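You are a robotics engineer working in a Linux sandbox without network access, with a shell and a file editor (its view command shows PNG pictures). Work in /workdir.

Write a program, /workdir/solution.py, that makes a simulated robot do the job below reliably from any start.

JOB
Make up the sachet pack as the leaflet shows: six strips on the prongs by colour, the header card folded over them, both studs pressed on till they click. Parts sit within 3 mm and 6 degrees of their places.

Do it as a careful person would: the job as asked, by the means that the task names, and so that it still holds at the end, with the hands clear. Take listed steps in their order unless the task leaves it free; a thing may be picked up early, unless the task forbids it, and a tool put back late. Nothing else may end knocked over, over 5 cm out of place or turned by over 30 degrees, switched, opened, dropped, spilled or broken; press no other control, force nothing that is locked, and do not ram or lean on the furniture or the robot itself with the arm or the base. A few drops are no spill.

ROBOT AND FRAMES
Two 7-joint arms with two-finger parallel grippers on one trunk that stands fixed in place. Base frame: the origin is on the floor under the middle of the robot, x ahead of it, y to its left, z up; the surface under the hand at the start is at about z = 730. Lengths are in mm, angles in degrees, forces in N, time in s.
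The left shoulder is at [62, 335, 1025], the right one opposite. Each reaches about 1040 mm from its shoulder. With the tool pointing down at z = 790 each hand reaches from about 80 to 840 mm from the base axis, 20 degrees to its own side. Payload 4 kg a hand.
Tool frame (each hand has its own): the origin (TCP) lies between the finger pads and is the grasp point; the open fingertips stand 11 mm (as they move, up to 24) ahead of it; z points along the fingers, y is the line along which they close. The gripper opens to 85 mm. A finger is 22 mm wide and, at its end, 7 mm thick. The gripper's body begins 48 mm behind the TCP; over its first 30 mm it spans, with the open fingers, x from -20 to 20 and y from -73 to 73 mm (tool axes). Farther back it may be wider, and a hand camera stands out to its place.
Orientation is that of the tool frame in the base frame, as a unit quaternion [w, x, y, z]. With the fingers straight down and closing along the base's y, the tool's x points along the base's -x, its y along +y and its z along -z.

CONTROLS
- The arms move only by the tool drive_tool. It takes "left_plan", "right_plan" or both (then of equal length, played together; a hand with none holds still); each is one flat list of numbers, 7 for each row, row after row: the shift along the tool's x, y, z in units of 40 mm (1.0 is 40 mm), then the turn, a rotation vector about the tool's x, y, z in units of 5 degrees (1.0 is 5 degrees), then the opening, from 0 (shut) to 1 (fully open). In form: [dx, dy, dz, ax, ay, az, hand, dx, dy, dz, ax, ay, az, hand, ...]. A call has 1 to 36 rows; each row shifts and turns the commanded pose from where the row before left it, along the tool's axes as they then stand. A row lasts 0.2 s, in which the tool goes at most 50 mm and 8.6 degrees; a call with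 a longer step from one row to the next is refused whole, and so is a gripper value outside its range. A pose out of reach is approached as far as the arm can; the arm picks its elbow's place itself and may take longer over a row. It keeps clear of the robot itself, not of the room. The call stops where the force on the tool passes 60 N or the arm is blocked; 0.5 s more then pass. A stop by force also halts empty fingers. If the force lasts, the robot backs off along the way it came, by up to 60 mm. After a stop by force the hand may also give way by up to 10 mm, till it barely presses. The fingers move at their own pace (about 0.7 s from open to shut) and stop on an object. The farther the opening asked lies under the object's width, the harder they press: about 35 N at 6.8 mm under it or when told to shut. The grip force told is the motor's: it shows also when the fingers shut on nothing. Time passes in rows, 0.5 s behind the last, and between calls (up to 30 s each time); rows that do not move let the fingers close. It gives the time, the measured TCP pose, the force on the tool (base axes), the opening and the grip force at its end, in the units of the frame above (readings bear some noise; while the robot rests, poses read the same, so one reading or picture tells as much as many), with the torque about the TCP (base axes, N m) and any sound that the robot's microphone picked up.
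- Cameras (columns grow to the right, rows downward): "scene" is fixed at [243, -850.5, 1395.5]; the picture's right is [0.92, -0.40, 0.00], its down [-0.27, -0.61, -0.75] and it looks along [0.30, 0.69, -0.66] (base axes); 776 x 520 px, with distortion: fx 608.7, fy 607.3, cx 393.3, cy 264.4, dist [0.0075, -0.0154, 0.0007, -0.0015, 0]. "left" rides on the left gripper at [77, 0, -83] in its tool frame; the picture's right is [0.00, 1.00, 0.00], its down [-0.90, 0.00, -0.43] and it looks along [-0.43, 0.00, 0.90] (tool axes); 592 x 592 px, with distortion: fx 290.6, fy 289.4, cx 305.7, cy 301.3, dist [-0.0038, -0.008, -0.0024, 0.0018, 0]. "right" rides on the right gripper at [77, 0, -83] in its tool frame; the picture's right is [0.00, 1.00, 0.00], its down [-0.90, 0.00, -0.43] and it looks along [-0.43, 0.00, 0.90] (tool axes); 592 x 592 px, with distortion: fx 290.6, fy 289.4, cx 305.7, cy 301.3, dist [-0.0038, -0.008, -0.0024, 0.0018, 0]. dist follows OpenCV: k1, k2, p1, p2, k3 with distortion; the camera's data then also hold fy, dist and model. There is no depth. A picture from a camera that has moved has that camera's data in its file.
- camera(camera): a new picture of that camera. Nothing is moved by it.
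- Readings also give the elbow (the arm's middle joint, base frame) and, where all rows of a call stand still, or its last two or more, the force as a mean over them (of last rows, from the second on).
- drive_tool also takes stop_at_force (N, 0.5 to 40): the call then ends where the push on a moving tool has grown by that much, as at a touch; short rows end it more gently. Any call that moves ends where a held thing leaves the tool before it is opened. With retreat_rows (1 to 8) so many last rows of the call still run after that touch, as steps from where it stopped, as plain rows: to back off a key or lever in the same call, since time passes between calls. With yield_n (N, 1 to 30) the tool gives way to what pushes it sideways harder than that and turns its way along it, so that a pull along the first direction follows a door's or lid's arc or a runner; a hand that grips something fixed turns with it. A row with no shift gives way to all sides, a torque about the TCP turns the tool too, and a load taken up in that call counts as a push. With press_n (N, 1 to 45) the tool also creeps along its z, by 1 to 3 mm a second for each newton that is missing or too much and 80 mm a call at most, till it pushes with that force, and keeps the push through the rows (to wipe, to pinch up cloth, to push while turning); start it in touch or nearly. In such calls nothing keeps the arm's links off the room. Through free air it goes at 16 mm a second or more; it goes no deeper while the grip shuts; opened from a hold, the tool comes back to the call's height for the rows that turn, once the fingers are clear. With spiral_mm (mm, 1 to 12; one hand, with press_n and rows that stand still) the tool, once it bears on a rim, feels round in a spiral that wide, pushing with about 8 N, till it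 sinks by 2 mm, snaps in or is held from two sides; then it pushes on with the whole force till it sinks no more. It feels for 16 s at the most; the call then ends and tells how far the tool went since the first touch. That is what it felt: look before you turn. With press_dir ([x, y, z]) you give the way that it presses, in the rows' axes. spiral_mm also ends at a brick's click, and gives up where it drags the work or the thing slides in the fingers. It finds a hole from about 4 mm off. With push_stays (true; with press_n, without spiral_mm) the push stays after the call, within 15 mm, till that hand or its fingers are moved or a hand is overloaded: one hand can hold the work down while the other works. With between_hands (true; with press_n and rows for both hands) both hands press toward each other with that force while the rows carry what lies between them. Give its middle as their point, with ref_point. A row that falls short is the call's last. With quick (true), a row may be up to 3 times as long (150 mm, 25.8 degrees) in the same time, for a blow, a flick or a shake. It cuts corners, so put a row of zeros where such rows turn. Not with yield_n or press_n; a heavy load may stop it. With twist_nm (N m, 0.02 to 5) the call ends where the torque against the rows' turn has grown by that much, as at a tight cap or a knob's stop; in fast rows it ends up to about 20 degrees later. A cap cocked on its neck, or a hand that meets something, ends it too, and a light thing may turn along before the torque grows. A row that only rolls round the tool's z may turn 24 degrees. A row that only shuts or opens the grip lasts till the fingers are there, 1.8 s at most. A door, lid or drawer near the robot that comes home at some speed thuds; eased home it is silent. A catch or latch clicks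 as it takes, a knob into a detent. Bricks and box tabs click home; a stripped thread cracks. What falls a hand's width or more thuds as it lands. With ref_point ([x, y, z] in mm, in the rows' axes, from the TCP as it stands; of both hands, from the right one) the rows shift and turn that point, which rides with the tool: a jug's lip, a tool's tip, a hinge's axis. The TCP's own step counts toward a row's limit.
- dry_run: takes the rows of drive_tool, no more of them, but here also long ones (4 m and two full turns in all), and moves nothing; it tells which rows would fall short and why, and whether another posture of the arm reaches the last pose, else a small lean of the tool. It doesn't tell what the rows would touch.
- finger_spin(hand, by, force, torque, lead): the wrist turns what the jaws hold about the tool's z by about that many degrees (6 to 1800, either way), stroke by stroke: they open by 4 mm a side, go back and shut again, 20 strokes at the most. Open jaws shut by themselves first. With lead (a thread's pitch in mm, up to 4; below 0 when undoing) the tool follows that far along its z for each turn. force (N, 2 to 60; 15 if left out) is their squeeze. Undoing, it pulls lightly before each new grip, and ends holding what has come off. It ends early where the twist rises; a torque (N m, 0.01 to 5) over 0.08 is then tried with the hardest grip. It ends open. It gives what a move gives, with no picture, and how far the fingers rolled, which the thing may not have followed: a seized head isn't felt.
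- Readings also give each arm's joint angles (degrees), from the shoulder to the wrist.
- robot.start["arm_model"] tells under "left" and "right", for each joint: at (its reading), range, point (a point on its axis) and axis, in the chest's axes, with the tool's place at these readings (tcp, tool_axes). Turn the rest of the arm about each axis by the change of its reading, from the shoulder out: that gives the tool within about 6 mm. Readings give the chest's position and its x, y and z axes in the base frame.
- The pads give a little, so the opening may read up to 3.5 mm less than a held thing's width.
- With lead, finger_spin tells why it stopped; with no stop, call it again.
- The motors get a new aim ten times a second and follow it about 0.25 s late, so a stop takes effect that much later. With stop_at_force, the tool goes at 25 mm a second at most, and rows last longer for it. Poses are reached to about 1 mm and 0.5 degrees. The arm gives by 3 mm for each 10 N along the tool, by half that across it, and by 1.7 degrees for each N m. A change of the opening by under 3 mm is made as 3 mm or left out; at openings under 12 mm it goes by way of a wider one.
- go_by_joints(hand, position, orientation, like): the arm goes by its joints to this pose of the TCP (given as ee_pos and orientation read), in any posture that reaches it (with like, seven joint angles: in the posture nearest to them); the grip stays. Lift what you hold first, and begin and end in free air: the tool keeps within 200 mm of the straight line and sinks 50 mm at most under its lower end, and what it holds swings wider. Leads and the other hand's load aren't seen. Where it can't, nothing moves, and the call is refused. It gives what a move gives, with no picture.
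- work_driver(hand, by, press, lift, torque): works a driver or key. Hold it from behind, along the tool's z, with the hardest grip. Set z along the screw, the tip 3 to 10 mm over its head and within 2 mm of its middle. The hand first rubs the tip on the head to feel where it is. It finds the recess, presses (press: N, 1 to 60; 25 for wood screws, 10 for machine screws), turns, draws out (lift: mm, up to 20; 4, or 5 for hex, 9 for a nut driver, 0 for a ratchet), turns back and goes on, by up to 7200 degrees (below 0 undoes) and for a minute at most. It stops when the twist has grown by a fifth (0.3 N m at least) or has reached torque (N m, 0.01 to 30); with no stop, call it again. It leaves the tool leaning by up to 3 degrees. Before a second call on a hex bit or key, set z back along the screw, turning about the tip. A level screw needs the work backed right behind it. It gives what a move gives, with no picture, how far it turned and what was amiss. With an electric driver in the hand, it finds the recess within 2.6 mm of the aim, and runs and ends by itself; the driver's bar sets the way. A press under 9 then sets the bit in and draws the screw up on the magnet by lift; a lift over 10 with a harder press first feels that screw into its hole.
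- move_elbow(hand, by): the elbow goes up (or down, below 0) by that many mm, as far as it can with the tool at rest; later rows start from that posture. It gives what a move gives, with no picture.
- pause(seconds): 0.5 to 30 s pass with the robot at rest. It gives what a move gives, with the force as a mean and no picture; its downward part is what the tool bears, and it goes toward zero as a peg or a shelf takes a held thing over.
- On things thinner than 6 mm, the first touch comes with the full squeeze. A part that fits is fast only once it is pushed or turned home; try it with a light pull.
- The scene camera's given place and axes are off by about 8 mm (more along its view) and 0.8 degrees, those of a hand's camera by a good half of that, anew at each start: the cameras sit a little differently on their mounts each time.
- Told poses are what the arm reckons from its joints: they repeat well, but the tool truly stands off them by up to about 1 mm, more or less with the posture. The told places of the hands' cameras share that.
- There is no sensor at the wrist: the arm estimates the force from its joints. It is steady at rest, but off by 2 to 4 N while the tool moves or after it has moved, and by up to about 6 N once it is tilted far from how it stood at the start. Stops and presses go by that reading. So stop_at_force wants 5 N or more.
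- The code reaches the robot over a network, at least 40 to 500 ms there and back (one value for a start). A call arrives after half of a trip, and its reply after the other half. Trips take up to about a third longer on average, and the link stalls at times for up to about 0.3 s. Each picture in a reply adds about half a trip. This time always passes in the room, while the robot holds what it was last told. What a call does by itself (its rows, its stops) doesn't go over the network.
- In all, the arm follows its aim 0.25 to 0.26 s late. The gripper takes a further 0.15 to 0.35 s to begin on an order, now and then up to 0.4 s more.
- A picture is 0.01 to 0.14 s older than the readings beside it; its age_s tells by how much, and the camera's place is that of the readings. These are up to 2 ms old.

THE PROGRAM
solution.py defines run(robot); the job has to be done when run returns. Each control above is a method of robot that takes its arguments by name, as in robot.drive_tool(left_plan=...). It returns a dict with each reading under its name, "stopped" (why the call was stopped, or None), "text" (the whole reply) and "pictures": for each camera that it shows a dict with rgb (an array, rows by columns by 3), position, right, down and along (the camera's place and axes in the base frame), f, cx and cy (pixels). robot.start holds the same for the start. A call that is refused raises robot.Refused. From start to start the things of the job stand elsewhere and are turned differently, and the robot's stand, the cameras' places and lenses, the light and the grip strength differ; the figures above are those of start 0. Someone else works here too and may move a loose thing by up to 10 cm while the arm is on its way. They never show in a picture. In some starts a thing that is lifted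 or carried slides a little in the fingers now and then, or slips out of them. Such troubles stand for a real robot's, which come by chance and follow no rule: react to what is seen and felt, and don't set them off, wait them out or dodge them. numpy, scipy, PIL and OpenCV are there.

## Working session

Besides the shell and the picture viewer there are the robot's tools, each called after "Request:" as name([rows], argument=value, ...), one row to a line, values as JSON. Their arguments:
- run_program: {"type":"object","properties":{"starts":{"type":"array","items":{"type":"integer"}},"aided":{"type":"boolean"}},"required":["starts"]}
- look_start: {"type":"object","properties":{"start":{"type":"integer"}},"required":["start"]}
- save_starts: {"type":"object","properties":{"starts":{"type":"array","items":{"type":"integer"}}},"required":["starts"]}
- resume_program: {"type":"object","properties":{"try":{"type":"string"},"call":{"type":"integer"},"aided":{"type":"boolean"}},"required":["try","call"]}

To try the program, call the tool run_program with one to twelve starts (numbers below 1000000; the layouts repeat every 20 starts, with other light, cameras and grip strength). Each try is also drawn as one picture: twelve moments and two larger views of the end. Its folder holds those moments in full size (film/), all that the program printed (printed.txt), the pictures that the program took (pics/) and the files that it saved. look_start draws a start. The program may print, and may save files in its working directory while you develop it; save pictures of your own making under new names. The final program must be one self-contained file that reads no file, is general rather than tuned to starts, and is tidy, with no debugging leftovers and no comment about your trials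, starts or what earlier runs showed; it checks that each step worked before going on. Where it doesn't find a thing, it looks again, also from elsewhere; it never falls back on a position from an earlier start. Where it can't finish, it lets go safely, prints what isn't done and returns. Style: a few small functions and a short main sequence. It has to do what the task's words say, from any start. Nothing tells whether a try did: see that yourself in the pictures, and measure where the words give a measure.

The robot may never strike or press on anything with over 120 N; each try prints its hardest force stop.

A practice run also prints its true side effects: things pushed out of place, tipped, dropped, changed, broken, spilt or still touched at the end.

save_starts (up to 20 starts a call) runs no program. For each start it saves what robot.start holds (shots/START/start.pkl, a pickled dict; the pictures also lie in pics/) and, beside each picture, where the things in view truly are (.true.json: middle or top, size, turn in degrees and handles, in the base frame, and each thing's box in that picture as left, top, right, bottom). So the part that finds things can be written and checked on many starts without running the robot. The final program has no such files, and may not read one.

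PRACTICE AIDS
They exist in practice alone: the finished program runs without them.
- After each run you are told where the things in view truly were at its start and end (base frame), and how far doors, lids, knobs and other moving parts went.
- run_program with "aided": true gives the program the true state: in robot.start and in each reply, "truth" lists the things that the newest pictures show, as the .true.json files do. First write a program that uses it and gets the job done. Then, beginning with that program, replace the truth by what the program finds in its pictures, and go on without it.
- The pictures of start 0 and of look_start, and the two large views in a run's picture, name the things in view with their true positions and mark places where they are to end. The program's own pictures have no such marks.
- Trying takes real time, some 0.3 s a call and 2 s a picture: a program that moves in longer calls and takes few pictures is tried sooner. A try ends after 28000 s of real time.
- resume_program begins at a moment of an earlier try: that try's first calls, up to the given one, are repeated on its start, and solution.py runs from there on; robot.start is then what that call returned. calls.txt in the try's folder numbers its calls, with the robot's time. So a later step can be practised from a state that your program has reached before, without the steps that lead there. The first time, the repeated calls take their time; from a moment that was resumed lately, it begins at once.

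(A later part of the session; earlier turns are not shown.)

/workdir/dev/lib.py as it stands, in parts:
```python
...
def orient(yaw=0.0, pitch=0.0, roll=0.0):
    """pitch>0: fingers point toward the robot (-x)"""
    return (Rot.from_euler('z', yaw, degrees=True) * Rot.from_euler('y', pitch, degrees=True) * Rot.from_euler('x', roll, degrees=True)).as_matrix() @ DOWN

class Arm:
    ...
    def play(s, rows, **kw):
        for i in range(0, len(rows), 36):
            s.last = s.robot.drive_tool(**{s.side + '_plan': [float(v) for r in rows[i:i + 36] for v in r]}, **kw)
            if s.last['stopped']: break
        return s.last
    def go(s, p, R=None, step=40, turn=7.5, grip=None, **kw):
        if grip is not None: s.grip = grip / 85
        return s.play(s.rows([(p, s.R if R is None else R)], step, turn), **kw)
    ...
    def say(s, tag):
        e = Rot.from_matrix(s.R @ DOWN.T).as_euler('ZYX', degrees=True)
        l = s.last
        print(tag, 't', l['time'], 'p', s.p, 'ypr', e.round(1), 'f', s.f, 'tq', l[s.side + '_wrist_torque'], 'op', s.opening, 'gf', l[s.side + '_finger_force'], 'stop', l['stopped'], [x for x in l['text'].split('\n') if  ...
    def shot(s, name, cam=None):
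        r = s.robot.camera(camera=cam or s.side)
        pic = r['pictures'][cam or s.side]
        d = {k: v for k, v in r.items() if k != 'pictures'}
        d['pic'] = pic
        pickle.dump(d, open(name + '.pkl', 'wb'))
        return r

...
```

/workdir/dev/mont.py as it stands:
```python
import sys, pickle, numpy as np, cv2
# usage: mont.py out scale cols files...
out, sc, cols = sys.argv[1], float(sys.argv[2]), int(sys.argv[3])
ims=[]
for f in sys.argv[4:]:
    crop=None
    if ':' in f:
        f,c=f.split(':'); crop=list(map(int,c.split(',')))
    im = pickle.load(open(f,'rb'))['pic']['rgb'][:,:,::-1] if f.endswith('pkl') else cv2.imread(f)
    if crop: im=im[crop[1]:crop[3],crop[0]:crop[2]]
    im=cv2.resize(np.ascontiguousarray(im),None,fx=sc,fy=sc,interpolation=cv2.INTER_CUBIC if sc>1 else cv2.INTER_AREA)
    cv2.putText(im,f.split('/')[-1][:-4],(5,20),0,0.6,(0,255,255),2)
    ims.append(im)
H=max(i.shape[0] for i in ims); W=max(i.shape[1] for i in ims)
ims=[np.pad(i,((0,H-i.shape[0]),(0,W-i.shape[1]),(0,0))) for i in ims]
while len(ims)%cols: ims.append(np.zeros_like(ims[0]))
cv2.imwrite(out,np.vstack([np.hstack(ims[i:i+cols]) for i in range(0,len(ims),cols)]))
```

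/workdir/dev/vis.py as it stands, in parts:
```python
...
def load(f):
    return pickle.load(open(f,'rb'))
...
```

View /workdir/v/a.png

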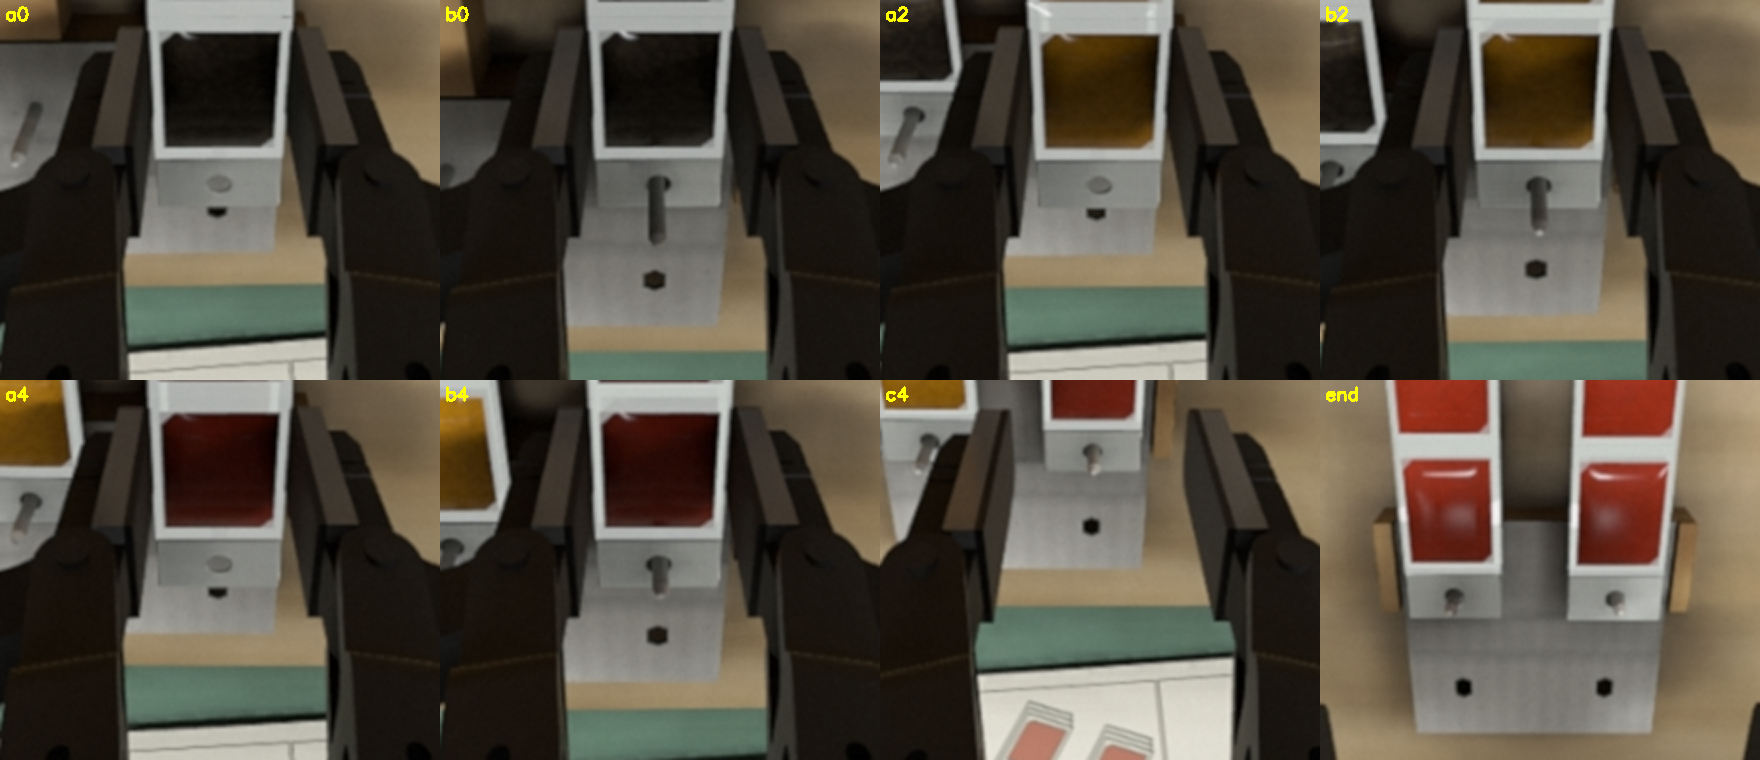

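```bash
cd /workdir/dev; cat > kin.py <<'EOF'
import pickle, numpy as np
from scipy.spatial.transform import Rotation as Rot
from scipy.optimize import least_squares
from lib import orient
S=pickle.load(open('/workdir/shots/0/start.pkl','rb'))
def fk(side,q):
    m=S['arm_model'][side]
    R=np.eye(3); t=np.zeros(3); pts=[]
    for i in range(7):
        a=np.array(m['axis'][i]); p=np.array(m['point'][i])
        pts.append(R@p+t+[0,0,1024.8])
        Ri=Rot.from_rotvec(a/np.linalg.norm(a)*(q[i]-m['at'][i]),degrees=True).as_matrix()
        t=R@(p-Ri@p)+t; R=R@Ri
    return R@m['tcp']+t+[0,0,1024.8], R@np.array(m['tool_axes']).T, pts
def ik(side,p,R,q0,w=0.01):
    rg=np.array(S['arm_model'][side]['range'])
    def f(q):
        P,Q,_=fk(side,q)
        return np.r_[P-p,5*Rot.from_matrix(Q@R.T).as_rotvec(degrees=True),w*(q-q0)]
    r=least_squares(f,np.clip(q0,rg[:,0]+.1,rg[:,1]-.1),bounds=(rg[:,0],rg[:,1]))
    return r.x,np.linalg.norm(r.fun[:6])
if __name__=='__main__':
    for s in range(20):
        d=pickle.load(open(f'/workdir/shots/{s}/start.pkl','rb'))
        print(s,d['left_joint angles'],d['left_elbow'],d['right_elbow'])
    q0=np.array(S['left_joint angles'])
    for c in [(526,-280),(476,-330),(476,-180)]:
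      for roll in (-30,-45):
        for yaw in (0,-20):
          for dx,z in ((65,760),(0,790)):
            q,e=ik('left',[c[0]+dx,c[1]+55,z],orient(yaw,0,roll),q0)
            print(c,roll,yaw,dx,q.round(0),round(e,1),fk('left',q)[2][3].round(0))
EOF
python3 kin.py
```

```text
0 [22.8, 38.2, -21.2, 44.6, 13.1, 98.9, 142.3] [301.1, 234.9, 1356.8] [219.1, -490.8, 1380.0]
1 [11.2, 19.9, -26.3, 78.3, 8.7, 83.7, 143.1] [199.0, 309.1, 1421.1] [196.0, -492.9, 1389.0]
2 [6.2, 33.4, -32.9, 70.7, 17.7, 80.7, 142.5] [288.2, 311.1, 1378.0] [272.9, -484.0, 1354.1]
3 [6.2, 31.6, -28.8, 74.3, 14.9, 77.8, 145.6] [278.0, 311.8, 1385.0] [230.0, -217.9, 1393.0]
4 [5.0, 34.2, -33.8, 74.3, 18.7, 76.9, 141.6] [293.0, 316.1, 1374.9] [171.8, -418.0, 1420.8]
5 [9.3, 19.3, -26.5, 83.1, 8.6, 79.6, 144.0] [196.0, 314.3, 1422.9] [163.2, -369.0, 1431.0]
6 [-1.1, 33.1, -39.3, 77.2, 20.8, 76.9, 141.8] [286.1, 340.9, 1378.9] [217.2, -459.9, 1393.1]
7 [17.9, 34.8, -20.4, 61.8, 11.5, 85.3, 144.2] [288.0, 262.0, 1372.0] [244.0, -465.9, 1377.9]
8 [11.8, 36.5, -29.4, 69.2, 17.3, 78.5, 140.3] [304.0, 285.0, 1365.0] [288.0, -265.2, 1373.0]
9 [-13.8, 38.7, -60.8, 80.4, 33.6, 80.1, 132.9] [309.0, 400.2, 1357.2] [200.0, -545.0, 1359.0]
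10 [10.5, 35.3, -29.0, 70.8, 16.7, 77.9, 141.6] [298.1, 292.0, 1370.0] [264.2, -175.1, 1359.2]
11 [2.4, 29.0, -27.7, 80.7, 13.6, 73.5, 149.0] [262.1, 328.1, 1394.2] [222.9, -249.1, 1404.1]
12 [20.3, 27.9, -22.6, 81.9, 10.9, 72.4, 136.2] [244.9, 268.0, 1398.2] [203.1, -258.9, 1413.9]
13 [-3.5, 22.0, -44.0, 86.3, 15.4, 77.9, 138.6] [213.0, 346.0, 1417.0] [254.9, -400.0, 1391.0]
14 [19.0, 22.2, -20.5, 72.2, 7.6, 86.9, 141.6] [210.0, 284.1, 1415.1] [221.1, -519.2, 1364.9]
15 [18.6, 21.9, -20.5, 72.5, 7.5, 86.9, 141.8] [208.9, 286.1, 1416.0] [245.0, -467.0, 1377.0]
16 [12.7, 21.2, -26.4, 76.7, 9.3, 84.1, 141.6] [207.0, 303.0, 1418.1] [222.1, -500.0, 1373.9]
17 [18.3, 23.0, -21.1, 77.8, 8.2, 80.7, 140.8] [216.1, 285.0, 1413.1] [240.0, -471.1, 1378.1]
18 [39.8, 17.2, -4.7, 83.4, 1.4, 79.5, 135.5] [159.1, 255.1, 1427.3] [274.9, -233.8, 1374.0]
19 [41.6, 18.7, -3.5, 84.4, 1.1, 76.8, 134.8] [164.0, 244.0, 1422.9] [180.9, -276.0, 1424.1]
(526, -280) -30 0 65 [ 27.  72. -30.  50.   5.  43. 144.] 0.0 [ 419.  158. 1160.]
(526, -280) -30 0 0 [ 27.  63. -30.  66.   5.  35. 139.] 0.0 [ 395.  165. 1220.]
(526, -280) -30 -20 65 [ 29.  80. -33.  27.   4.  67. 166.] 0.0 [ 427.  137. 1098.]
(526, -280) -30 -20 0 [ 26.  70. -36.  51.   6.  53. 160.] 0.0 [ 417.  164. 1173.]
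(526, -280) -45 0 65 [ 14.  76. -45.  62.   4.  28. 157.] 0.0 [ 457.  235. 1129.]
(526, -280) -45 0 0 [ 14.  69. -46.  77.   7.  19. 149.] 0.0 [ 442.  245. 1179.]
(526, -280) -45 -20 65 [ 19.  85. -48.  34.   3.  60. 175.] 0.0 [ 457.  198. 1069.]
(526, -280) -45 -20 0 [ 16.  75. -47.  57.   1.  46. 172.] 0.0 [ 453.  228. 1135.]
(476, -330) -30 0 65 [ 33.  71. -28.  53.   6.  40. 138.] 0.0 [ 396.  121. 1168.]
(476, -330) -30 0 0 [ 35.  62. -27.  67.   5.  32. 133.] 0.0 [ 368.  124. 1224.]
(476, -330) -30 -20 65 [ 33.  79. -33.  33.   5.  61. 160.] 0.0 [ 408.  110. 1111.]
(476, -330) -30 -20 0 [ 32.  69. -35.  53.   7.  50. 154.] 0.0 [ 396.  129. 1178.]
(476, -330) -45 0 65 [ 20.  75. -44.  65.   5.  22. 150.] 0.0 [ 442.  196. 1139.]
(476, -330) -45 0 0 [ 21.  67. -43.  79.   7.  13. 143.] 0.0 [ 423.  195. 1190.]
(476, -330) -45 -20 65 [ 24.  82. -44.  42.  -1.  52. 172.] 0.0 [ 444.  170. 1089.]
(476, -330) -45 -20 0 [ 21.  75. -48.  61.   3.  40. 166.] 0.0 [ 441.  194. 1141.]
(476, -180) -30 0 65 [ 14.  62. -34.  79.   7.  28. 146.] 0.0 [ 421.  244. 1224.]
(476, -180) -30 0 0 [ 16.  54. -34.  92.   6.  22. 142.] 0.0 [ 389.  243. 1272.]
(476, -180) -30 -20 65 [ 13.  68. -39.  66.   8.  47. 166.] 0.0 [ 441.  247. 1183.]
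(476, -180) -30 -20 0 [ 12.  61. -41.  80.   9.  39. 160.] 0.0 [ 419.  258. 1232.]
(476, -180) -45 0 65 [ -0.  72. -50.  86.  12.  17. 155.] 0.0 [ 459.  338. 1159.]
(476, -180) -45 0 0 [  0.  65. -50.  99.  13.   8. 148.] 0.0 [ 439.  335. 1207.]
(476, -180) -45 -20 65 [  2.  78. -53.  67.   9.  44. 175.] 0.0 [ 470.  322. 1119.]
(476, -180) -45 -20 0 [  0.  71. -53.  83.   8.  35. 171.] 0.0 [ 456.  336. 1166.]
```

```bash
cd /workdir; cat >> dev/lib.py <<'EOF'
def card(r):
    o = []
    for t in r['truth']:
        if t['name'] == 'header card': o.append(('card', t['centre'], t['yaw'], t['tilt']))
        elif t['name'].startswith('header card'): o.append((t['name'][12:], t['now']))
        elif 'stud' in t['name']: o.append(('stud', t['centre'], t['tilt']))
    print('     ', o)
EOF
cat > dev/e4.py <<'EOF'
def run(robot):
    a = Arm(robot, 'right'); l = Arm(robot, 'left')
    cx, cy = 526, -280
    a.go([cx+10, cy-150, 850], orient(0), grip=85)
    a.go([cx+20, cy-110, 810], orient(50, -15)); a.say('a')
    l.last = a.last
    Q = orient(0, 0, -35)
    def tip(x, y, z): return np.array([cx + x, cy + y, z]) - 24 * Q[:, 2]
    l.go(tip(0, 200, 900), Q, grip=0); l.say('l')
    l.go(tip(68, 62, 790), Q); l.say('l')
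    l.go(tip(68, 60, 747), Q, step=10, stop_at_force=8); l.say('l'); card(a.shot('f0')); l.shot('l0')
    l.go(tip(68, 48, 747), Q, step=5); l.say('l'); card(a.shot('f1'))
    l.go(tip(68, 45, 755), Q, step=5); l.say('l'); card(a.shot('f2'))
    k = 3
    for phi in (30, 50, 70, 90, 110, 130, 150, 165, 180):
        al = np.radians(min(90, phi * 0.62)); ph = np.radians(phi); d = 25
        C = np.array([18 + 14 * np.cos(al) + d * np.cos(ph), 755 + 14 * np.sin(al) + d * np.sin(ph)])
        dz = np.interp(phi, [70, 110], [-7, 4.5])
        l.go(tip(C[0] + 11, np.interp(phi, [30, 90, 130], [44, 40, 35]), C[1] + dz), Q, step=5); l.say('phi%d' % phi); card(a.shot('f%d' % k)); k += 1
    l.shot('l1')
    l.go(l.p + [0, 0, 8], Q, step=3); card(a.shot('g1'))
    l.go(l.p + [15, 0, 30], Q, step=5); card(a.shot('g2'))
    robot.pause(seconds=5); card(a.shot('g3'))
EOF
cat dev/lib.py dev/e4.py > solution.py
```

```text
(no output)
```

Request:
resume_program(try="004_start0", call=119, aided=true)

```text
start 0: the program ran to its end; ended at 224 s after 36 calls; force stops 0; side effects: none; picture: runs/005_start0/film.png
truly, at the start (base frame, mm): pepper strip middle [500.0, -155.0, 754.0], turned -90.0 degrees; pepper strip middle [500.0, -473.0, 754.0], turned -90.0 degrees; turmeric strip middle [500.0, -87.0, 754.0], turned -90.0 degrees; turmeric strip middle [500.0, -541.0, 754.0], turned -90.0 degrees; chilli strip middle [500.0, -19.0, 754.0], turned -90.0 degrees; chilli strip middle [500.0, -405.0, 754.0], turned -90.0 degrees; fastener stud middle [554.0, -124.0, 746.0], turned 31.0 degrees; fastener stud middle [552.0, -434.0, 746.0], turned -39.0 degrees; header card middle [526.0, -280.0, 764.0], turned -90.0 degrees; header card spine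 middle [551.0, -280.0, 755.0], turned to -0.0 degrees (shut 90.0, open 0.0); sachet pack work board middle [455.0, -280.0, 744.0], turned -90.0 degrees; header card front middle [576.0, -280.0, 755.0], turned to -0.0 degrees (shut 90.0, open 0.0); second sachet of the other chilli strip middle [452.0, -405.0, 754.0], turned to 0.0 degrees (shut -60.0, open 60.0); third sachet of the other chilli strip middle [412.0, -405.0, 754.0], turned to -0.0 degrees (shut -60.0, open 60.0); second sachet of the first pepper strip middle [452.0, -155.0, 754.0], turned to 0.0 degrees (shut -60.0, open 60.0); third sachet of the first pepper strip middle [412.0, -155.0, 754.0], turned to -0.0 degrees (shut -60.0, open 60.0)
truly, at the end (base frame, mm): pepper strip middle [509.0, -256.0, 760.0], turned -91.0 degrees; pepper strip middle [501.0, -308.0, 760.0], turned -91.0 degrees; turmeric strip middle [508.0, -257.0, 764.0], turned -91.0 degrees; turmeric strip middle [500.0, -308.0, 764.0], turned -91.0 degrees; chilli strip middle [507.0, -257.0, 768.0], turned -91.0 degrees; chilli strip middle [501.0, -308.0, 768.0], turned -91.0 degrees; fastener stud middle [554.0, -124.0, 746.0], turned 31.0 degrees; fastener stud middle [552.0, -434.0, 746.0], turned -39.0 degrees; header card middle [520.0, -282.0, 768.0], turned -98.0 degrees; header card spine middle [546.0, -285.0, 761.0], turned to 0.9 degrees (shut 90.0, open 0.0); header card front middle [571.0, -289.0, 764.0], turned to 0.0 degrees (shut 90.0, open 0.0); second sachet of the first chilli strip middle [459.0, -256.0, 765.0], turned to -4.2 degrees (shut -60.0, open 60.0); second sachet of the first turmeric strip middle [460.0, -256.0, 761.0], turned to -4.3 degrees (shut -60.0, open 60.0); second sachet of the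 first pepper strip middle [461.0, -255.0, 757.0], turned to -4.4 degrees (shut -60.0, open 60.0); second sachet of the other chilli strip middle [453.0, -307.0, 766.0], turned to -5.5 degrees (shut -60.0, open 60.0); second sachet of the other turmeric strip middle [452.0, -307.0, 762.0], turned to -5.5 degrees (shut -60.0, open 60.0)
truly, parts that move: header card spine turns from 90 (shut) to 0 (open) degrees: -0 at the start, -0 to 0.9 on the way, 0.9 at the end; header card front turns from 90 (shut) to 0 (open) degrees: -0 at the start, -0 to -0 on the way, 0 at the end; second sachet of the other chilli strip turns from -60 (shut) to 60 (open) degrees: 0 at the start, -6 to 57.1 on the way, -5.5 at the end; third sachet of the other chilli strip turns from -60 (shut) to 60 (open) degrees: -0 at the start, -0 to 15.8 on the way, -0 at the end; second sachet of the first pepper strip turns from -60 (shut) to 60 (open) degrees: 0 at the start, -4.4 to 57.7 on the way, -4.4 at the end; third sachet of the first pepper strip turns from -60 (shut) to 60 (open) degrees: -0 at the start, -9.8 to 16 on the way, -0 at the end; second sachet of the first turmeric strip turns from -60 (shut) to 60 (open) degrees: 0 at the start, -8.4 to 58.6 on the way, -4.3 at the end; third sachet of the first turmeric strip turns from -60 (shut) to 60 (open) degrees: -0 at the start, -10.2 to 16.4 on the way, -0 at the end
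 [0.2, 0.08, -0.08] op 0.0 gf 27.9 stop None ["left joints allow a turn about the tool's z of: [60.0, -360.0]"]
      [('stud', [554.0, -124.0, 746.0], 0), ('stud', [552.0, -434.0, 746.0], 0), ('front', 0.0), ('spine', 0.9), ('card', [520.0, -282.0, 768.0], -98.0, 6)]
phi110 t 202.6 p [ 552.1 -227.9  816.3] ypr [ -0.3   0.  -34.9] f [1.3 0.  0.9] tq [0.17, 0.17, -0.26] op 0.0 gf 28.2 stop None ["left joints allow a turn about the tool's z of: [60.0, -360.0]"]
      [('stud', [554.0, -124.0, 746.0], 0), ('stud', [552.0, -434.0, 746.0], 0), ('spine', 0.9), ('card', [520.0, -282.0, 768.0], -98.0, 6), ('front', 0.0)]
phi130 t 204.6 p [ 540.2 -231.4  810.8] ypr [  0.2   0.2 -34.9] f [0.6 0.  0.9] tq [0.14, 0.2, 0.01] op 0.0 gf 28.0 stop None ["left joints allow a turn about the tool's z of: [60.0, -360.0]"]
      [('stud', [554.0, -124.0, 746.0], 0), ('stud', [552.0, -434.0, 746.0], 0), ('card', [520.0, -282.0, 768.0], -98.0, 6), ('spine', 0.9), ('front', 0.0)]
phi150 t 207.3 p [ 534.  -231.9  806.5] ypr [ -0.1  -0.3 -35. ] f [0.4 0.1 1.9] tq [0.2, 0.11, -0.07] op 0.0 gf 28.2 stop None ["left joints allow a turn about the tool's z of: [60.0, -360.0]"]
      [('stud', [554.0, -124.0, 746.0], 0), ('stud', [552.0, -434.0, 746.0], 0), ('card', [520.0, -282.0, 768.0], -98.0, 6), ('spine', 0.9), ('front', 0.0)]
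phi165 t 209.8 p [ 530.7 -230.4  799.9] ypr [  0.1   0.1 -35.2] f [ 0.1 -0.6  2.4] tq [0.33, 0.0, 0.07] op 0.0 gf 28.6 stop None ["left joints allow a turn about the tool's z of: [60.0, -360.0]"]
      [('stud', [554.0, -124.0, 746.0], 0), ('stud', [552.0, -434.0, 746.0], 0), ('card', [520.0, -282.0, 768.0], -98.0, 6), ('spine', 0.9), ('front', 0.0)]
phi180 t 211.6 p [ 530.5 -231.6  792.3] ypr [  0.1   0.1 -35.2] f [ 0.9 -1.4  2.6] tq [0.35, 0.23, 0.04] op 0.0 gf 28.0 stop None ["left joints allow a turn about the tool's z of: [70.0, -360.0]"]
      [('stud', [554.0, -124.0, 746.0], 0), ('stud', [552.0, -434.0, 746.0], 0), ('card', [520.0, -282.0, 768.0], -98.0, 6), ('spine', 0.9), ('front', 0.0)]
      [('stud', [554.0, -124.0, 746.0], 0), ('stud', [552.0, -434.0, 746.0], 0), ('card', [520.0, -282.0, 768.0], -98.0, 6), ('spine', 0.9), ('front', 0.0)]
      [('stud', [554.0, -124.0, 746.0], 0), ('stud', [552.0, -434.0, 746.0], 0), ('card', [520.0, -282.0, 768.0], -98.0, 6), ('spine', 0.9), ('front', 0.0)]
      [('stud', [554.0, -124.0, 746.0], 0), ('stud', [552.0, -434.0, 746.0], 0), ('card', [520.0, -282.0, 768.0], -98.0, 6), ('spine', 0.9), ('front', 0.0)]
```

```bash
cd /workdir; R=runs/005_start0; cut -c1-200 $R/printed.txt | sed "s/('stud[^)]*), //g; s/\[\"left joints.*//" | head -22; python3 dev/mont.py v/a.png 1.2 4 $R/{f0,f1,f2,f3,f4,f5,f6,g3}.pkl:150,130,500,480
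```

```text
a t 178.6 p [ 545.5 -394.   814.1] ypr [ 44.8 -13.3   0.7] f [-0.3 -1.   2.7] tq [0.35, 0.11, -0.13] op 85.0 gf 0.0 stop None ['right hand out of reach, approached as far as the arm can: row 7 (row 7:
l t 182.2 p [525.7 -65.9 921. ] ypr [ -0.1  -0.1 -34.9] f [0.8 0.  0.8] tq [0.07, 0.14, -0.16] op 0.0 gf 28.3 stop None 
l t 184.8 p [ 595.4 -204.   810. ] ypr [ -0.1  -0.1 -35. ] f [ 0.6 -1.5  1. ] tq [0.18, 0.17, -0.02] op 0.0 gf 28.7 stop None 
l t 187.4 p [ 592.2 -205.9  765.1] ypr [  0.2   0.4 -35.2] f [0.2 0.1 0.7] tq [0.11, 0.07, 0.09] op 0.0 gf 27.9 stop None 
      [('front', -0.0), ('spine', -0.0), ('card', [526.0, -280.0, 764.0], -90.0, 0)]
l t 190.7 p [ 593.8 -219.5  765.9] ypr [  0.2  -0.3 -34.8] f [-0.3  0.6  1.7] tq [0.11, 0.17, 0.1] op 0.0 gf 27.5 stop None 
      [('front', -0.0), ('spine', -0.0), ('card', [526.0, -280.0, 764.0], -90.0, 0)]
l t 192.6 p [ 594.  -220.4  776. ] ypr [ -0.3  -0.1 -35.3] f [0.7 0.5 0.9] tq [0.14, 0.29, -0.24] op 0.0 gf 28.1 stop None 
      [('front', -0.0), ('spine', -0.0), ('card', [525.0, -281.0, 766.0], -91.0, 6)]
phi30 t 194.4 p [ 591.3 -221.4  784.1] ypr [  0.4   0.4 -35. ] f [2.  1.9 0.8] tq [0.1, 0.14, -0.2] op 0.0 gf 27.6 stop None 
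      [('front', -0.0), ('spine', 0.0), ('card', [524.0, -282.0, 770.0], -91.0, 9)]
phi50 t 196.5 p [ 581.8 -224.6  793.1] ypr [ -0.3  -0.2 -34.7] f [0.5 0.7 1.7] tq [0.06, 0.0, 0.07] op 0.0 gf 28.5 stop None 
      [('front', 0.0), ('spine', 0.9), ('card', [520.0, -282.0, 768.0], -98.0, 6)]
phi70 t 198.6 p [ 574.1 -225.2  801.8] ypr [ -0.1  -0.1 -35.3] f [ 0.5 -0.8  0.9] tq [0.23, 0.09, -0.04] op 0.0 gf 28.2 stop None 
      [('front', 0.0), ('spine', 0.9), ('card', [520.0, -282.0, 768.0], -98.0, 6)]
phi90 t 200.6 p [ 562.8 -227.   809.7] ypr [  0.2   0.1 -34.8] f [ 0.6 -0.2  1.9] tq [0.2, 0.08, -0.08] op 0.0 gf 27.9 stop None 
      [('front', 0.0), ('spine', 0.9), ('card', [520.0, -282.0, 768.0], -98.0, 6)]
phi110 t 202.6 p [ 552.1 -227.9  816.3] ypr [ -0.3   0.  -34.9] f [1.3 0.  0.9] tq [0.17, 0.17, -0.26] op 0.0 gf 28.2 stop None 
      [('spine', 0.9), ('card', [520.0, -282.0, 768.0], -98.0, 6), ('front', 0.0)]
phi130 t 204.6 p [ 540.2 -231.4  810.8] ypr [  0.2   0.2 -34.9] f [0.6 0.  0.9] tq [0.14, 0.2, 0.01] op 0.0 gf 28.0 stop None 
      [('card', [520.0, -282.0, 768.0], -98.0, 6), ('spine', 0.9), ('front', 0.0)]
phi150 t 207.3 p [ 534.  -231.9  806.5] ypr [ -0.1  -0.3 -35. ] f [0.4 0.1 1.9] tq [0.2, 0.11, -0.07] op 0.0 gf 28.2 stop None 
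```

View /workdir/v/a.png

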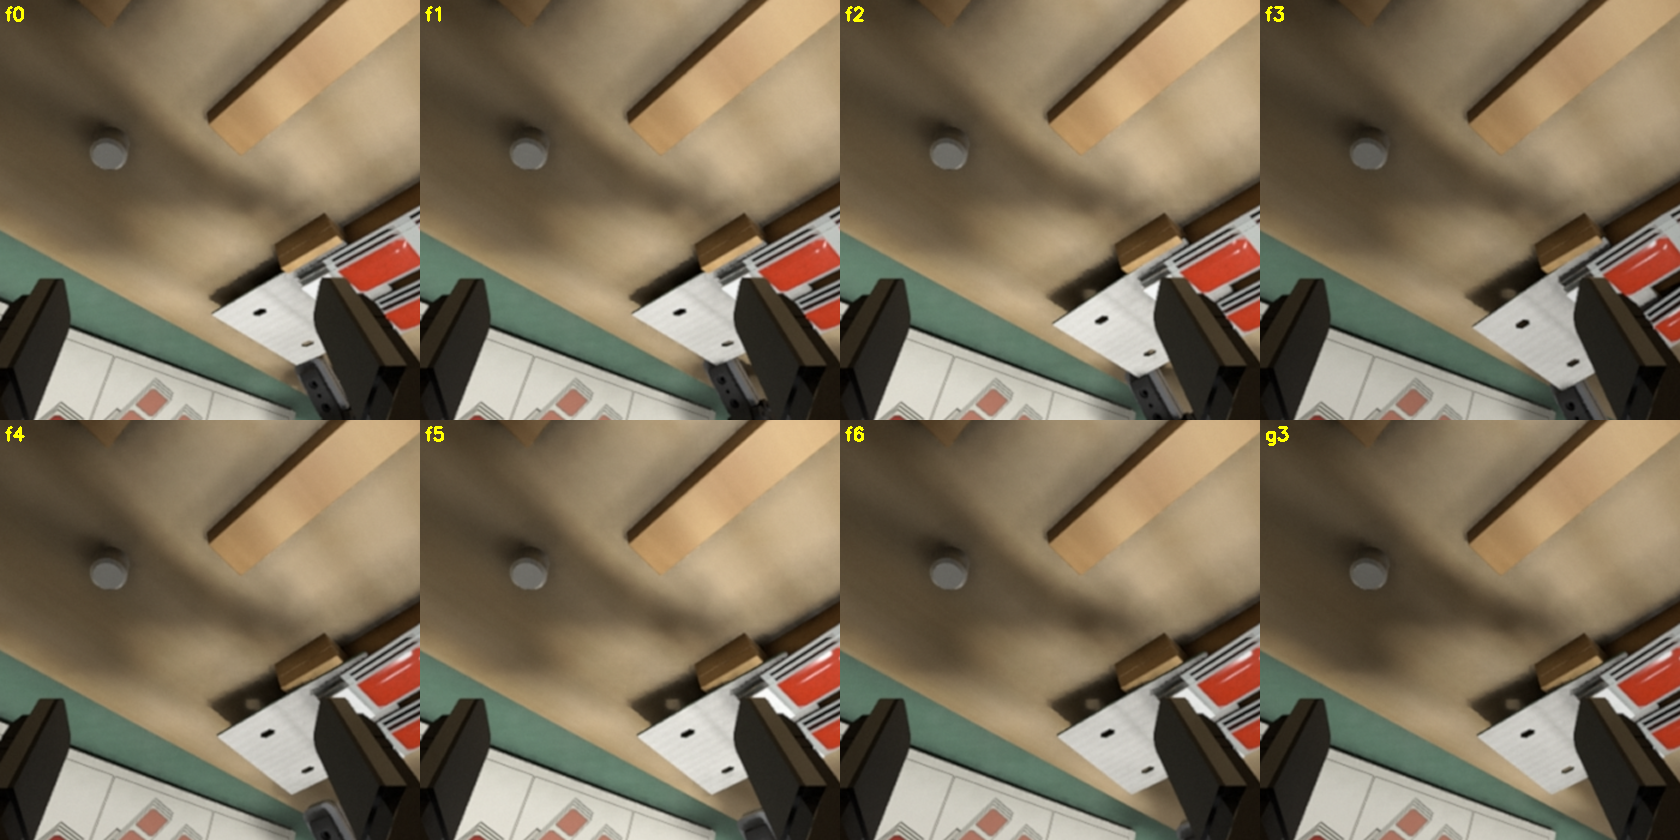

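```bash
cd /workdir; python3 - <<'EOF'
s=open('dev/lib.py').read()
s=s.replace("if not x.startswith(('left_', 'right_', 'time', 'chest'))","if not x.startswith(('left_', 'right_', 'time', 'chest', 'left joints', 'right joints'))")
s=s.replace("elif 'stud' in t['name']: o.append","elif 'stud' in t['name'] and t['centre'][2] > 748: o.append")
open('dev/lib.py','w').write(s)
EOF
cat > dev/e4.py <<'EOF'
def run(robot):
    a = Arm(robot, 'right'); l = Arm(robot, 'left')
    cx, cy = 526, -280
    H = orient(0, -25, 0)
    def edge(x, y, z): return np.array([cx + x, cy + y, z]) - H @ [11, 0, 24]
    a.go(edge(-10, 0, 800), H, grip=0); a.say('a'); a.shot('h0')
    a.go(edge(-10, 0, 762), H, step=10); a.say('a')
    a.go(edge(-10, 0, 750), H, step=2, stop_at_force=7); a.say('a'); card(a.shot('h1'))
    l.last = a.last
    Q = orient(0, 0, -35)
    def tip(x, y, z): return np.array([cx + x, cy + y, z]) - 24 * Q[:, 2]
    l.go(tip(0, 200, 900), Q, grip=0); l.say('l')
    l.go(tip(68, 62, 790), Q); l.say('l')
    l.go(tip(68, 60, 747), Q, step=10, stop_at_force=8); l.say('l'); card(l.shot('f0'))
    l.go(tip(68, 48, 747), Q, step=5); l.say('l'); card(l.shot('f1'))
    l.go(tip(68, 45, 755), Q, step=5); l.say('l'); card(l.shot('f2'))
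    k = 3
    for phi in (30, 50, 70, 90, 110, 130):
        al = np.radians(min(90, phi * 0.62)); ph = np.radians(phi); d = 25
        C = np.array([18 + 14 * np.cos(al) + d * np.cos(ph), 755 + 14 * np.sin(al) + d * np.sin(ph)])
        dz = np.interp(phi, [70, 110], [-7, 4.5])
        l.go(tip(C[0] + 11, np.interp(phi, [30, 90, 130], [44, 40, 35]), C[1] + dz), Q, step=5); l.say('phi%d' % phi); card(l.shot('f%d' % k)); k += 1
        a.last = l.last; print('   right f', a.f)
    l.go(l.p + [15, 0, 20], Q, step=5); card(l.shot('g2'))
    robot.pause(seconds=5); card(l.shot('g3')); a.shot('h2')
EOF
cat dev/lib.py dev/e4.py > solution.py
```

```text
(no output)
```

Request:
resume_program(try="004_start0", call=119, aided=true)

```text
start 0: the program ran to its end; ended at 216 s after 30 calls; force stops 0; side effects: pack card is still touched; pack card front is still touched; pack turmeric a is still touched; pack chilli a is still touched; picture: runs/006_start0/film.png
truly, at the start (base frame, mm): pepper strip middle [500.0, -155.0, 754.0], turned -90.0 degrees; pepper strip middle [500.0, -473.0, 754.0], turned -90.0 degrees; turmeric strip middle [500.0, -87.0, 754.0], turned -90.0 degrees; turmeric strip middle [500.0, -541.0, 754.0], turned -90.0 degrees; chilli strip middle [500.0, -19.0, 754.0], turned -90.0 degrees; chilli strip middle [500.0, -405.0, 754.0], turned -90.0 degrees; fastener stud middle [554.0, -124.0, 746.0], turned 31.0 degrees; fastener stud middle [552.0, -434.0, 746.0], turned -39.0 degrees; header card middle [526.0, -280.0, 764.0], turned -90.0 degrees; header card spine middle [551.0, -280.0, 755.0], turned to -0.0 degrees (shut 90.0, open 0.0); sachet pack work board middle [455.0, -280.0, 744.0], turned -90.0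 degrees; header card front middle [576.0, -280.0, 755.0], turned to -0.0 degrees (shut 90.0, open 0.0); second sachet of the other chilli strip middle [452.0, -405.0, 754.0], turned to 0.0 degrees (shut -60.0, open 60.0); third sachet of the other chilli strip middle [412.0, -405.0, 754.0], turned to -0.0 degrees (shut -60.0, open 60.0); second sachet of the first pepper strip middle [452.0, -155.0, 754.0], turned to 0.0 degrees (shut -60.0, open 60.0); third sachet of the first pepper strip middle [412.0, -155.0, 754.0], turned to -0.0 degrees (shut -60.0, open 60.0)
truly, at the end (base frame, mm): pepper strip middle [516.0, -257.0, 768.0], turned -97.0 degrees; pepper strip middle [510.0, -311.0, 762.0], turned -91.0 degrees; turmeric strip middle [515.0, -256.0, 773.0], turned -99.0 degrees; turmeric strip middle [509.0, -311.0, 766.0], turned -92.0 degrees; chilli strip middle [516.0, -255.0, 779.0], turned -108.0 degrees; chilli strip middle [509.0, -312.0, 770.0], turned -91.0 degrees; fastener stud middle [554.0, -128.0, 746.0], turned 31.0 degrees; fastener stud middle [551.0, -438.0, 746.0], turned -39.0 degrees; header card middle [529.0, -286.0, 771.0], turned -96.0 degrees; header card front middle [546.0, -291.0, 792.0], turned to -28.2 degrees (shut 90.0, open 0.0); header card spine middle [545.0, -287.0, 768.0], turned to 105.6 degrees (shut 90.0, open 0.0); second sachet of the first turmeric strip middle [468.0, -248.0, 770.0], turned to 15.7 degrees (shut -60.0, open 60.0); second sachet of the first chilli strip middle [471.0, -240.0, 780.0], turned to 23.5 degrees (shut -60.0, open 60.0); second sachet of the first pepper strip middle [468.0, -250.0, 764.0], turned to 11.7 degrees (shut -60.0, open 60.0); second sachet of the other chilli strip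 middle [461.0, -312.0, 766.0], turned to -7.9 degrees (shut -60.0, open 60.0); second sachet of the other turmeric strip middle [461.0, -309.0, 762.0], turned to -8.0 degrees (shut -60.0, open 60.0)
truly, parts that move: header card spine turns from 90 (shut) to 0 (open) degrees: -0 at the start, -0 to 118.1 on the way, 105.6 at the end; header card front turns from 90 (shut) to 0 (open) degrees: -0 at the start, -43.9 to 6.3 on the way, -28.2 at the end; second sachet of the other chilli strip turns from -60 (shut) to 60 (open) degrees: 0 at the start, -7.9 to 2.2 on the way, -7.9 at the end; third sachet of the other chilli strip turns from -60 (shut) to 60 (open) degrees: -0 at the start, -0 to -0 on the way, -0 at the end; second sachet of the first pepper strip turns from -60 (shut) to 60 (open) degrees: 0 at the start, -0.9 to 12.7 on the way, 11.7 at the end; third sachet of the first pepper strip turns from -60 (shut) to 60 (open) degrees: -0 at the start, -0 to -0 on the way, -0 at the end; second sachet of the first chilli strip turns from -60 (shut) to 60 (open) degrees: 0 at the start, -0.8 to 23.5 on the way, 23.5 at the end; second sachet of the first turmeric strip turns from -60 (shut) to 60 (open) degrees: 0 at the start, -1.6 to 15.7 on the way, 15.7 at the end
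 t 184.8 p [525.4 -65.2 920.1] ypr [  0.1   0.  -35. ] f [ 0.4 -1.4  1.3] tq [0.28, 0.27, 0.0] op 0.0 gf 25.5 stop None []
l t 186.8 p [ 594.3 -204.   809. ] ypr [ -0.1   0.1 -35. ] f [ 0.7 -0.9  2.6] tq [0.35, 0.14, -0.04] op 0.0 gf 25.3 stop None []
l t 189.4 p [ 593.5 -206.3  767.5] ypr [ -0.1  -0.  -35.1] f [ 0.7 -0.3  2. ] tq [0.21, 0.16, 0.1] op 0.0 gf 25.2 stop None []
      [('card', [526.0, -280.0, 764.0], -90.0, 0), ('spine', -0.0)]
l t 191.4 p [ 594.  -218.1  765.5] ypr [ -0.1  -0.  -34.9] f [1.  0.4 2. ] tq [0.06, 0.36, -0.05] op 0.0 gf 25.4 stop None []
      [('card', [526.0, -280.0, 764.0], -90.0, 0), ('spine', -0.0)]
l t 193.2 p [ 594.6 -219.8  774.8] ypr [ -0.1  -0.  -34.9] f [-0.7  2.6 -0.2] tq [0.01, 0.0, -0.19] op 0.0 gf 25.0 stop None []
      [('card', [525.0, -281.0, 765.0], -91.0, 2), ('spine', 4.9), ('front', 1.5)]
phi30 t 195.2 p [ 592.  -219.4  783.7] ypr [  0.8  -0.1 -34.9] f [ 1.7  4.2 -0.4] tq [0.27, 0.02, -0.18] op 0.0 gf 25.5 stop None []
      [('card', [525.0, -281.0, 765.0], -91.0, 3), ('spine', 13.2), ('front', 5.3)]
   right f [ 0.1 -1.2  2.6]
phi50 t 197.2 p [ 586.8 -220.1  794.4] ypr [  0.2  -0.3 -34.7] f [3.4 8.7 1. ] tq [0.38, 0.17, -0.14] op 0.0 gf 25.2 stop None []
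      [('card', [525.0, -281.0, 765.0], -91.0, 3), ('spine', 24.8), ('front', 6.3)]
   right f [-0.5 -1.6  3.9]
phi70 t 199.5 p [ 578.7 -221.   804.5] ypr [  0.2  -0.4 -34.9] f [ 5.6 13.5  3.3] tq [0.25, -0.11, 0.03] op 0.0 gf 25.1 stop None []
      [('card', [526.0, -281.0, 766.0], -91.0, 3), ('spine', 39.4), ('front', 6.3)]
   right f [-0.5 -1.9  5.2]
phi90 t 201.7 p [ 566.6 -222.7  813.5] ypr [  0.5  -0.3 -35. ] f [ 7.7 19.5  8.3] tq [0.32, -0.04, -0.03] op 0.0 gf 25.3 stop None []
      [('card', [526.0, -281.0, 766.0], -91.0, 3), ('spine', 61.1), ('front', 2.4)]
   right f [-0.4 -2.1  5.9]
phi110 t 204.1 p [ 553.  -224.3  819.1] ypr [  0.1  -0.1 -35. ] f [ 5.  27.8 13.9] tq [0.36, 0.01, 0.0] op 0.0 gf 25.2 stop None []
      [('card', [527.0, -282.0, 767.0], -92.0, 5), ('front', -30.9), ('spine', 102.4)]
   right f [ 0.2 -2.4  8.1]
phi130 t 206.3 p [ 546.  -226.6  816. ] ypr [  0.3  -0.1 -34.9] f [ 6.9 35.4 18.8] tq [0.47, -0.03, 0.19] op 0.0 gf 25.0 stop None []
      [('card', [526.0, -285.0, 766.0], -91.0, 3), ('front', -43.9), ('spine', 118.1)]
   right f [-3.1 -6.1  6.6]
      [('card', [528.0, -286.0, 770.0], -94.0, 8), ('front', -32.4), ('spine', 107.0)]
      [('card', [528.0, -286.0, 770.0], -96.0, 9), ('front', -28.5), ('spine', 105.7)]
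```

```bash
cd /workdir; R=runs/006_start0; cut -c1-200 $R/printed.txt | head -4; python3 dev/mont.py v/a.png 1.2 4 $R/{h1,f1,f2,f3,f4,f5,f6,f7}.pkl:100,180,450,530
```

```text
a t 176.1 p [ 515.8 -280.6  826.7] ypr [  0.1 -24.8   0.4] f [-0.9  0.3  1.4] tq [0.04, -0.02, 0.06] op 0.0 gf 28.0 stop None []
a t 178.3 p [ 516.4 -280.1  788.3] ypr [  0.1 -25.1  -0.2] f [-0.1 -0.2  3.4] tq [0.23, 0.36, -0.15] op 0.0 gf 28.0 stop None []
a t 180.6 p [ 515.7 -279.4  781.9] ypr [  0.1 -25.1  -0.2] f [-0.7 -1.1  0.8] tq [0.31, 0.26, -0.08] op 0.0 gf 24.6 stop stopped in row 6 (right hand): the force on the tool changed by as much as was 
      [('card', [526.0, -280.0, 764.0], -90.0, 0), ('spine', -0.0)]
```

View /workdir/v/a.png

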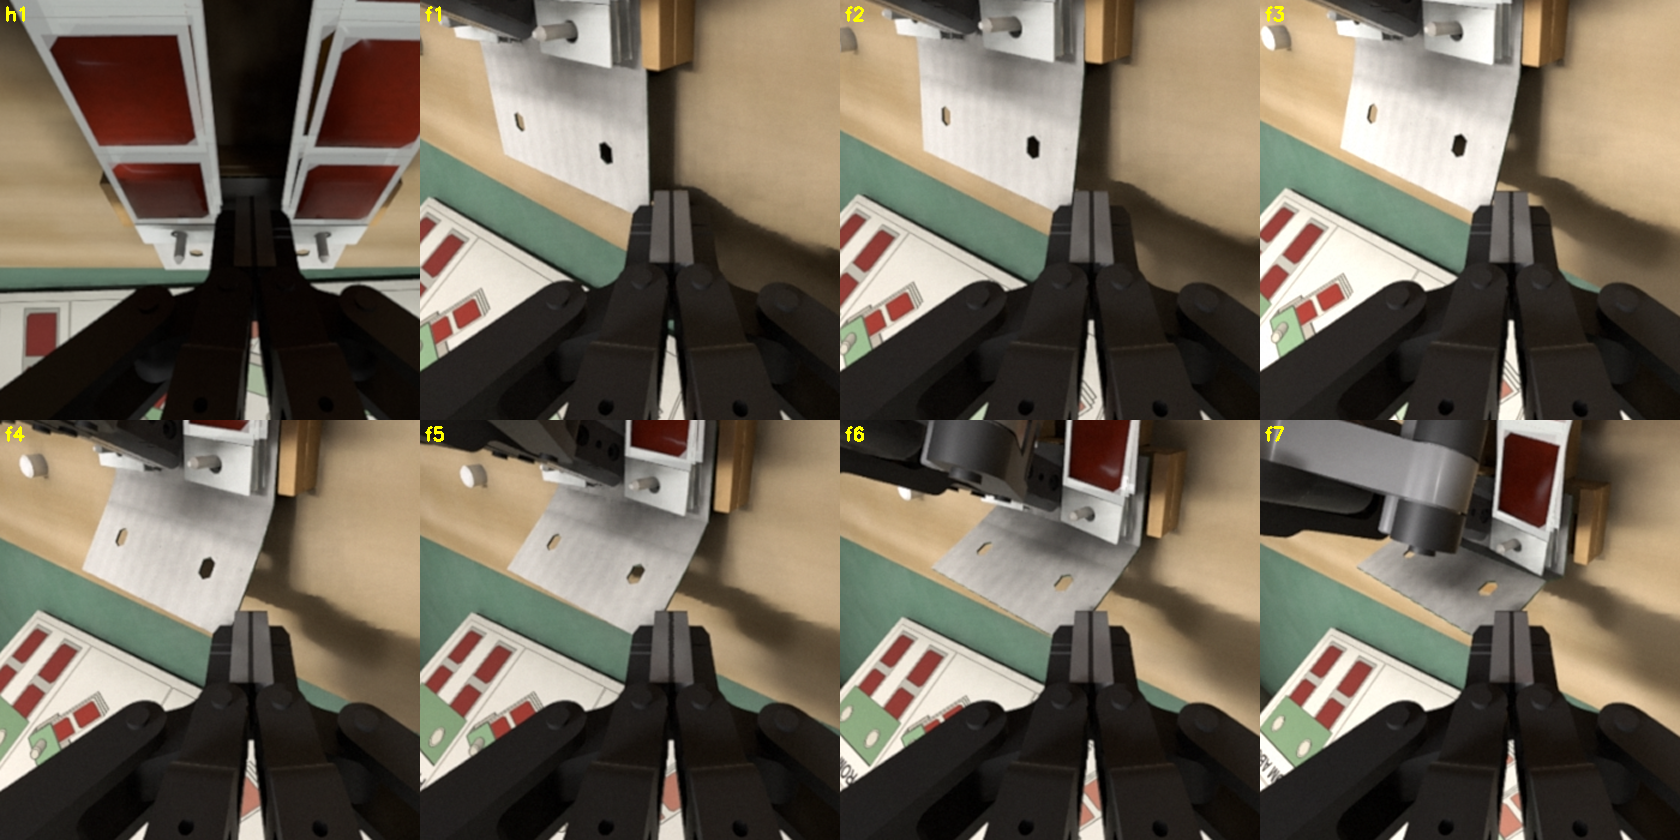

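```bash
cd /workdir; cat > dev/e4.py <<'EOF'
def run(robot):
    a = Arm(robot, 'right'); l = Arm(robot, 'left')
    cx, cy = 526, -280
    H = orient(0, -25, 0)
    def edge(x, y, z): return np.array([cx + x, cy + y, z]) - H @ [11, 0, 24]
    a.go(edge(-10, 0, 800), H, grip=0); a.say('a')
    a.go(edge(-10, 0, 760), H, step=10); a.say('a')
    a.play([[0]*7]*3, press_n=10, push_stays=True, press_dir=list(H.T @ [0, 0, -1])); a.say('a')
    l.last = a.last
    Q = orient(0, 0, -50)
    def tip(x, y, z): return np.array([cx + x, cy + y, z]) - Q @ [11, 42.5, 11]
    l.go(tip(20, 200, 880), Q, grip=85); l.say('l')
    l.go(tip(56, 62, 790), Q); l.say('l')
    l.go(tip(56, 55, 748), Q, step=10, stop_at_force=8); l.say('l'); card(l.shot('f0'))
    l.go(tip(56, 38, 748), Q, step=5); l.say('l'); card(l.shot('f1'))
    k = 2
    for phi in (10, 30, 50, 70, 90, 100):
        ph = np.radians(phi); r = 38
        l.go(tip(18 + r * np.cos(ph), 38, 755 + r * np.sin(ph) - 6.5), Q, step=5); l.say('phi%d' % phi); card(l.shot('f%d' % k)); k += 1
        a.last = l.last; print('   right f', a.f)
    l.go(l.p + [20, 0, 0], Q, step=5); card(l.shot('g2')); 
    robot.pause(seconds=5); card(l.shot('g3')); a.shot('h2'); a.shot('sc', 'scene')
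EOF
cat dev/lib.py dev/e4.py > solution.py
```

```text
(no output)
```

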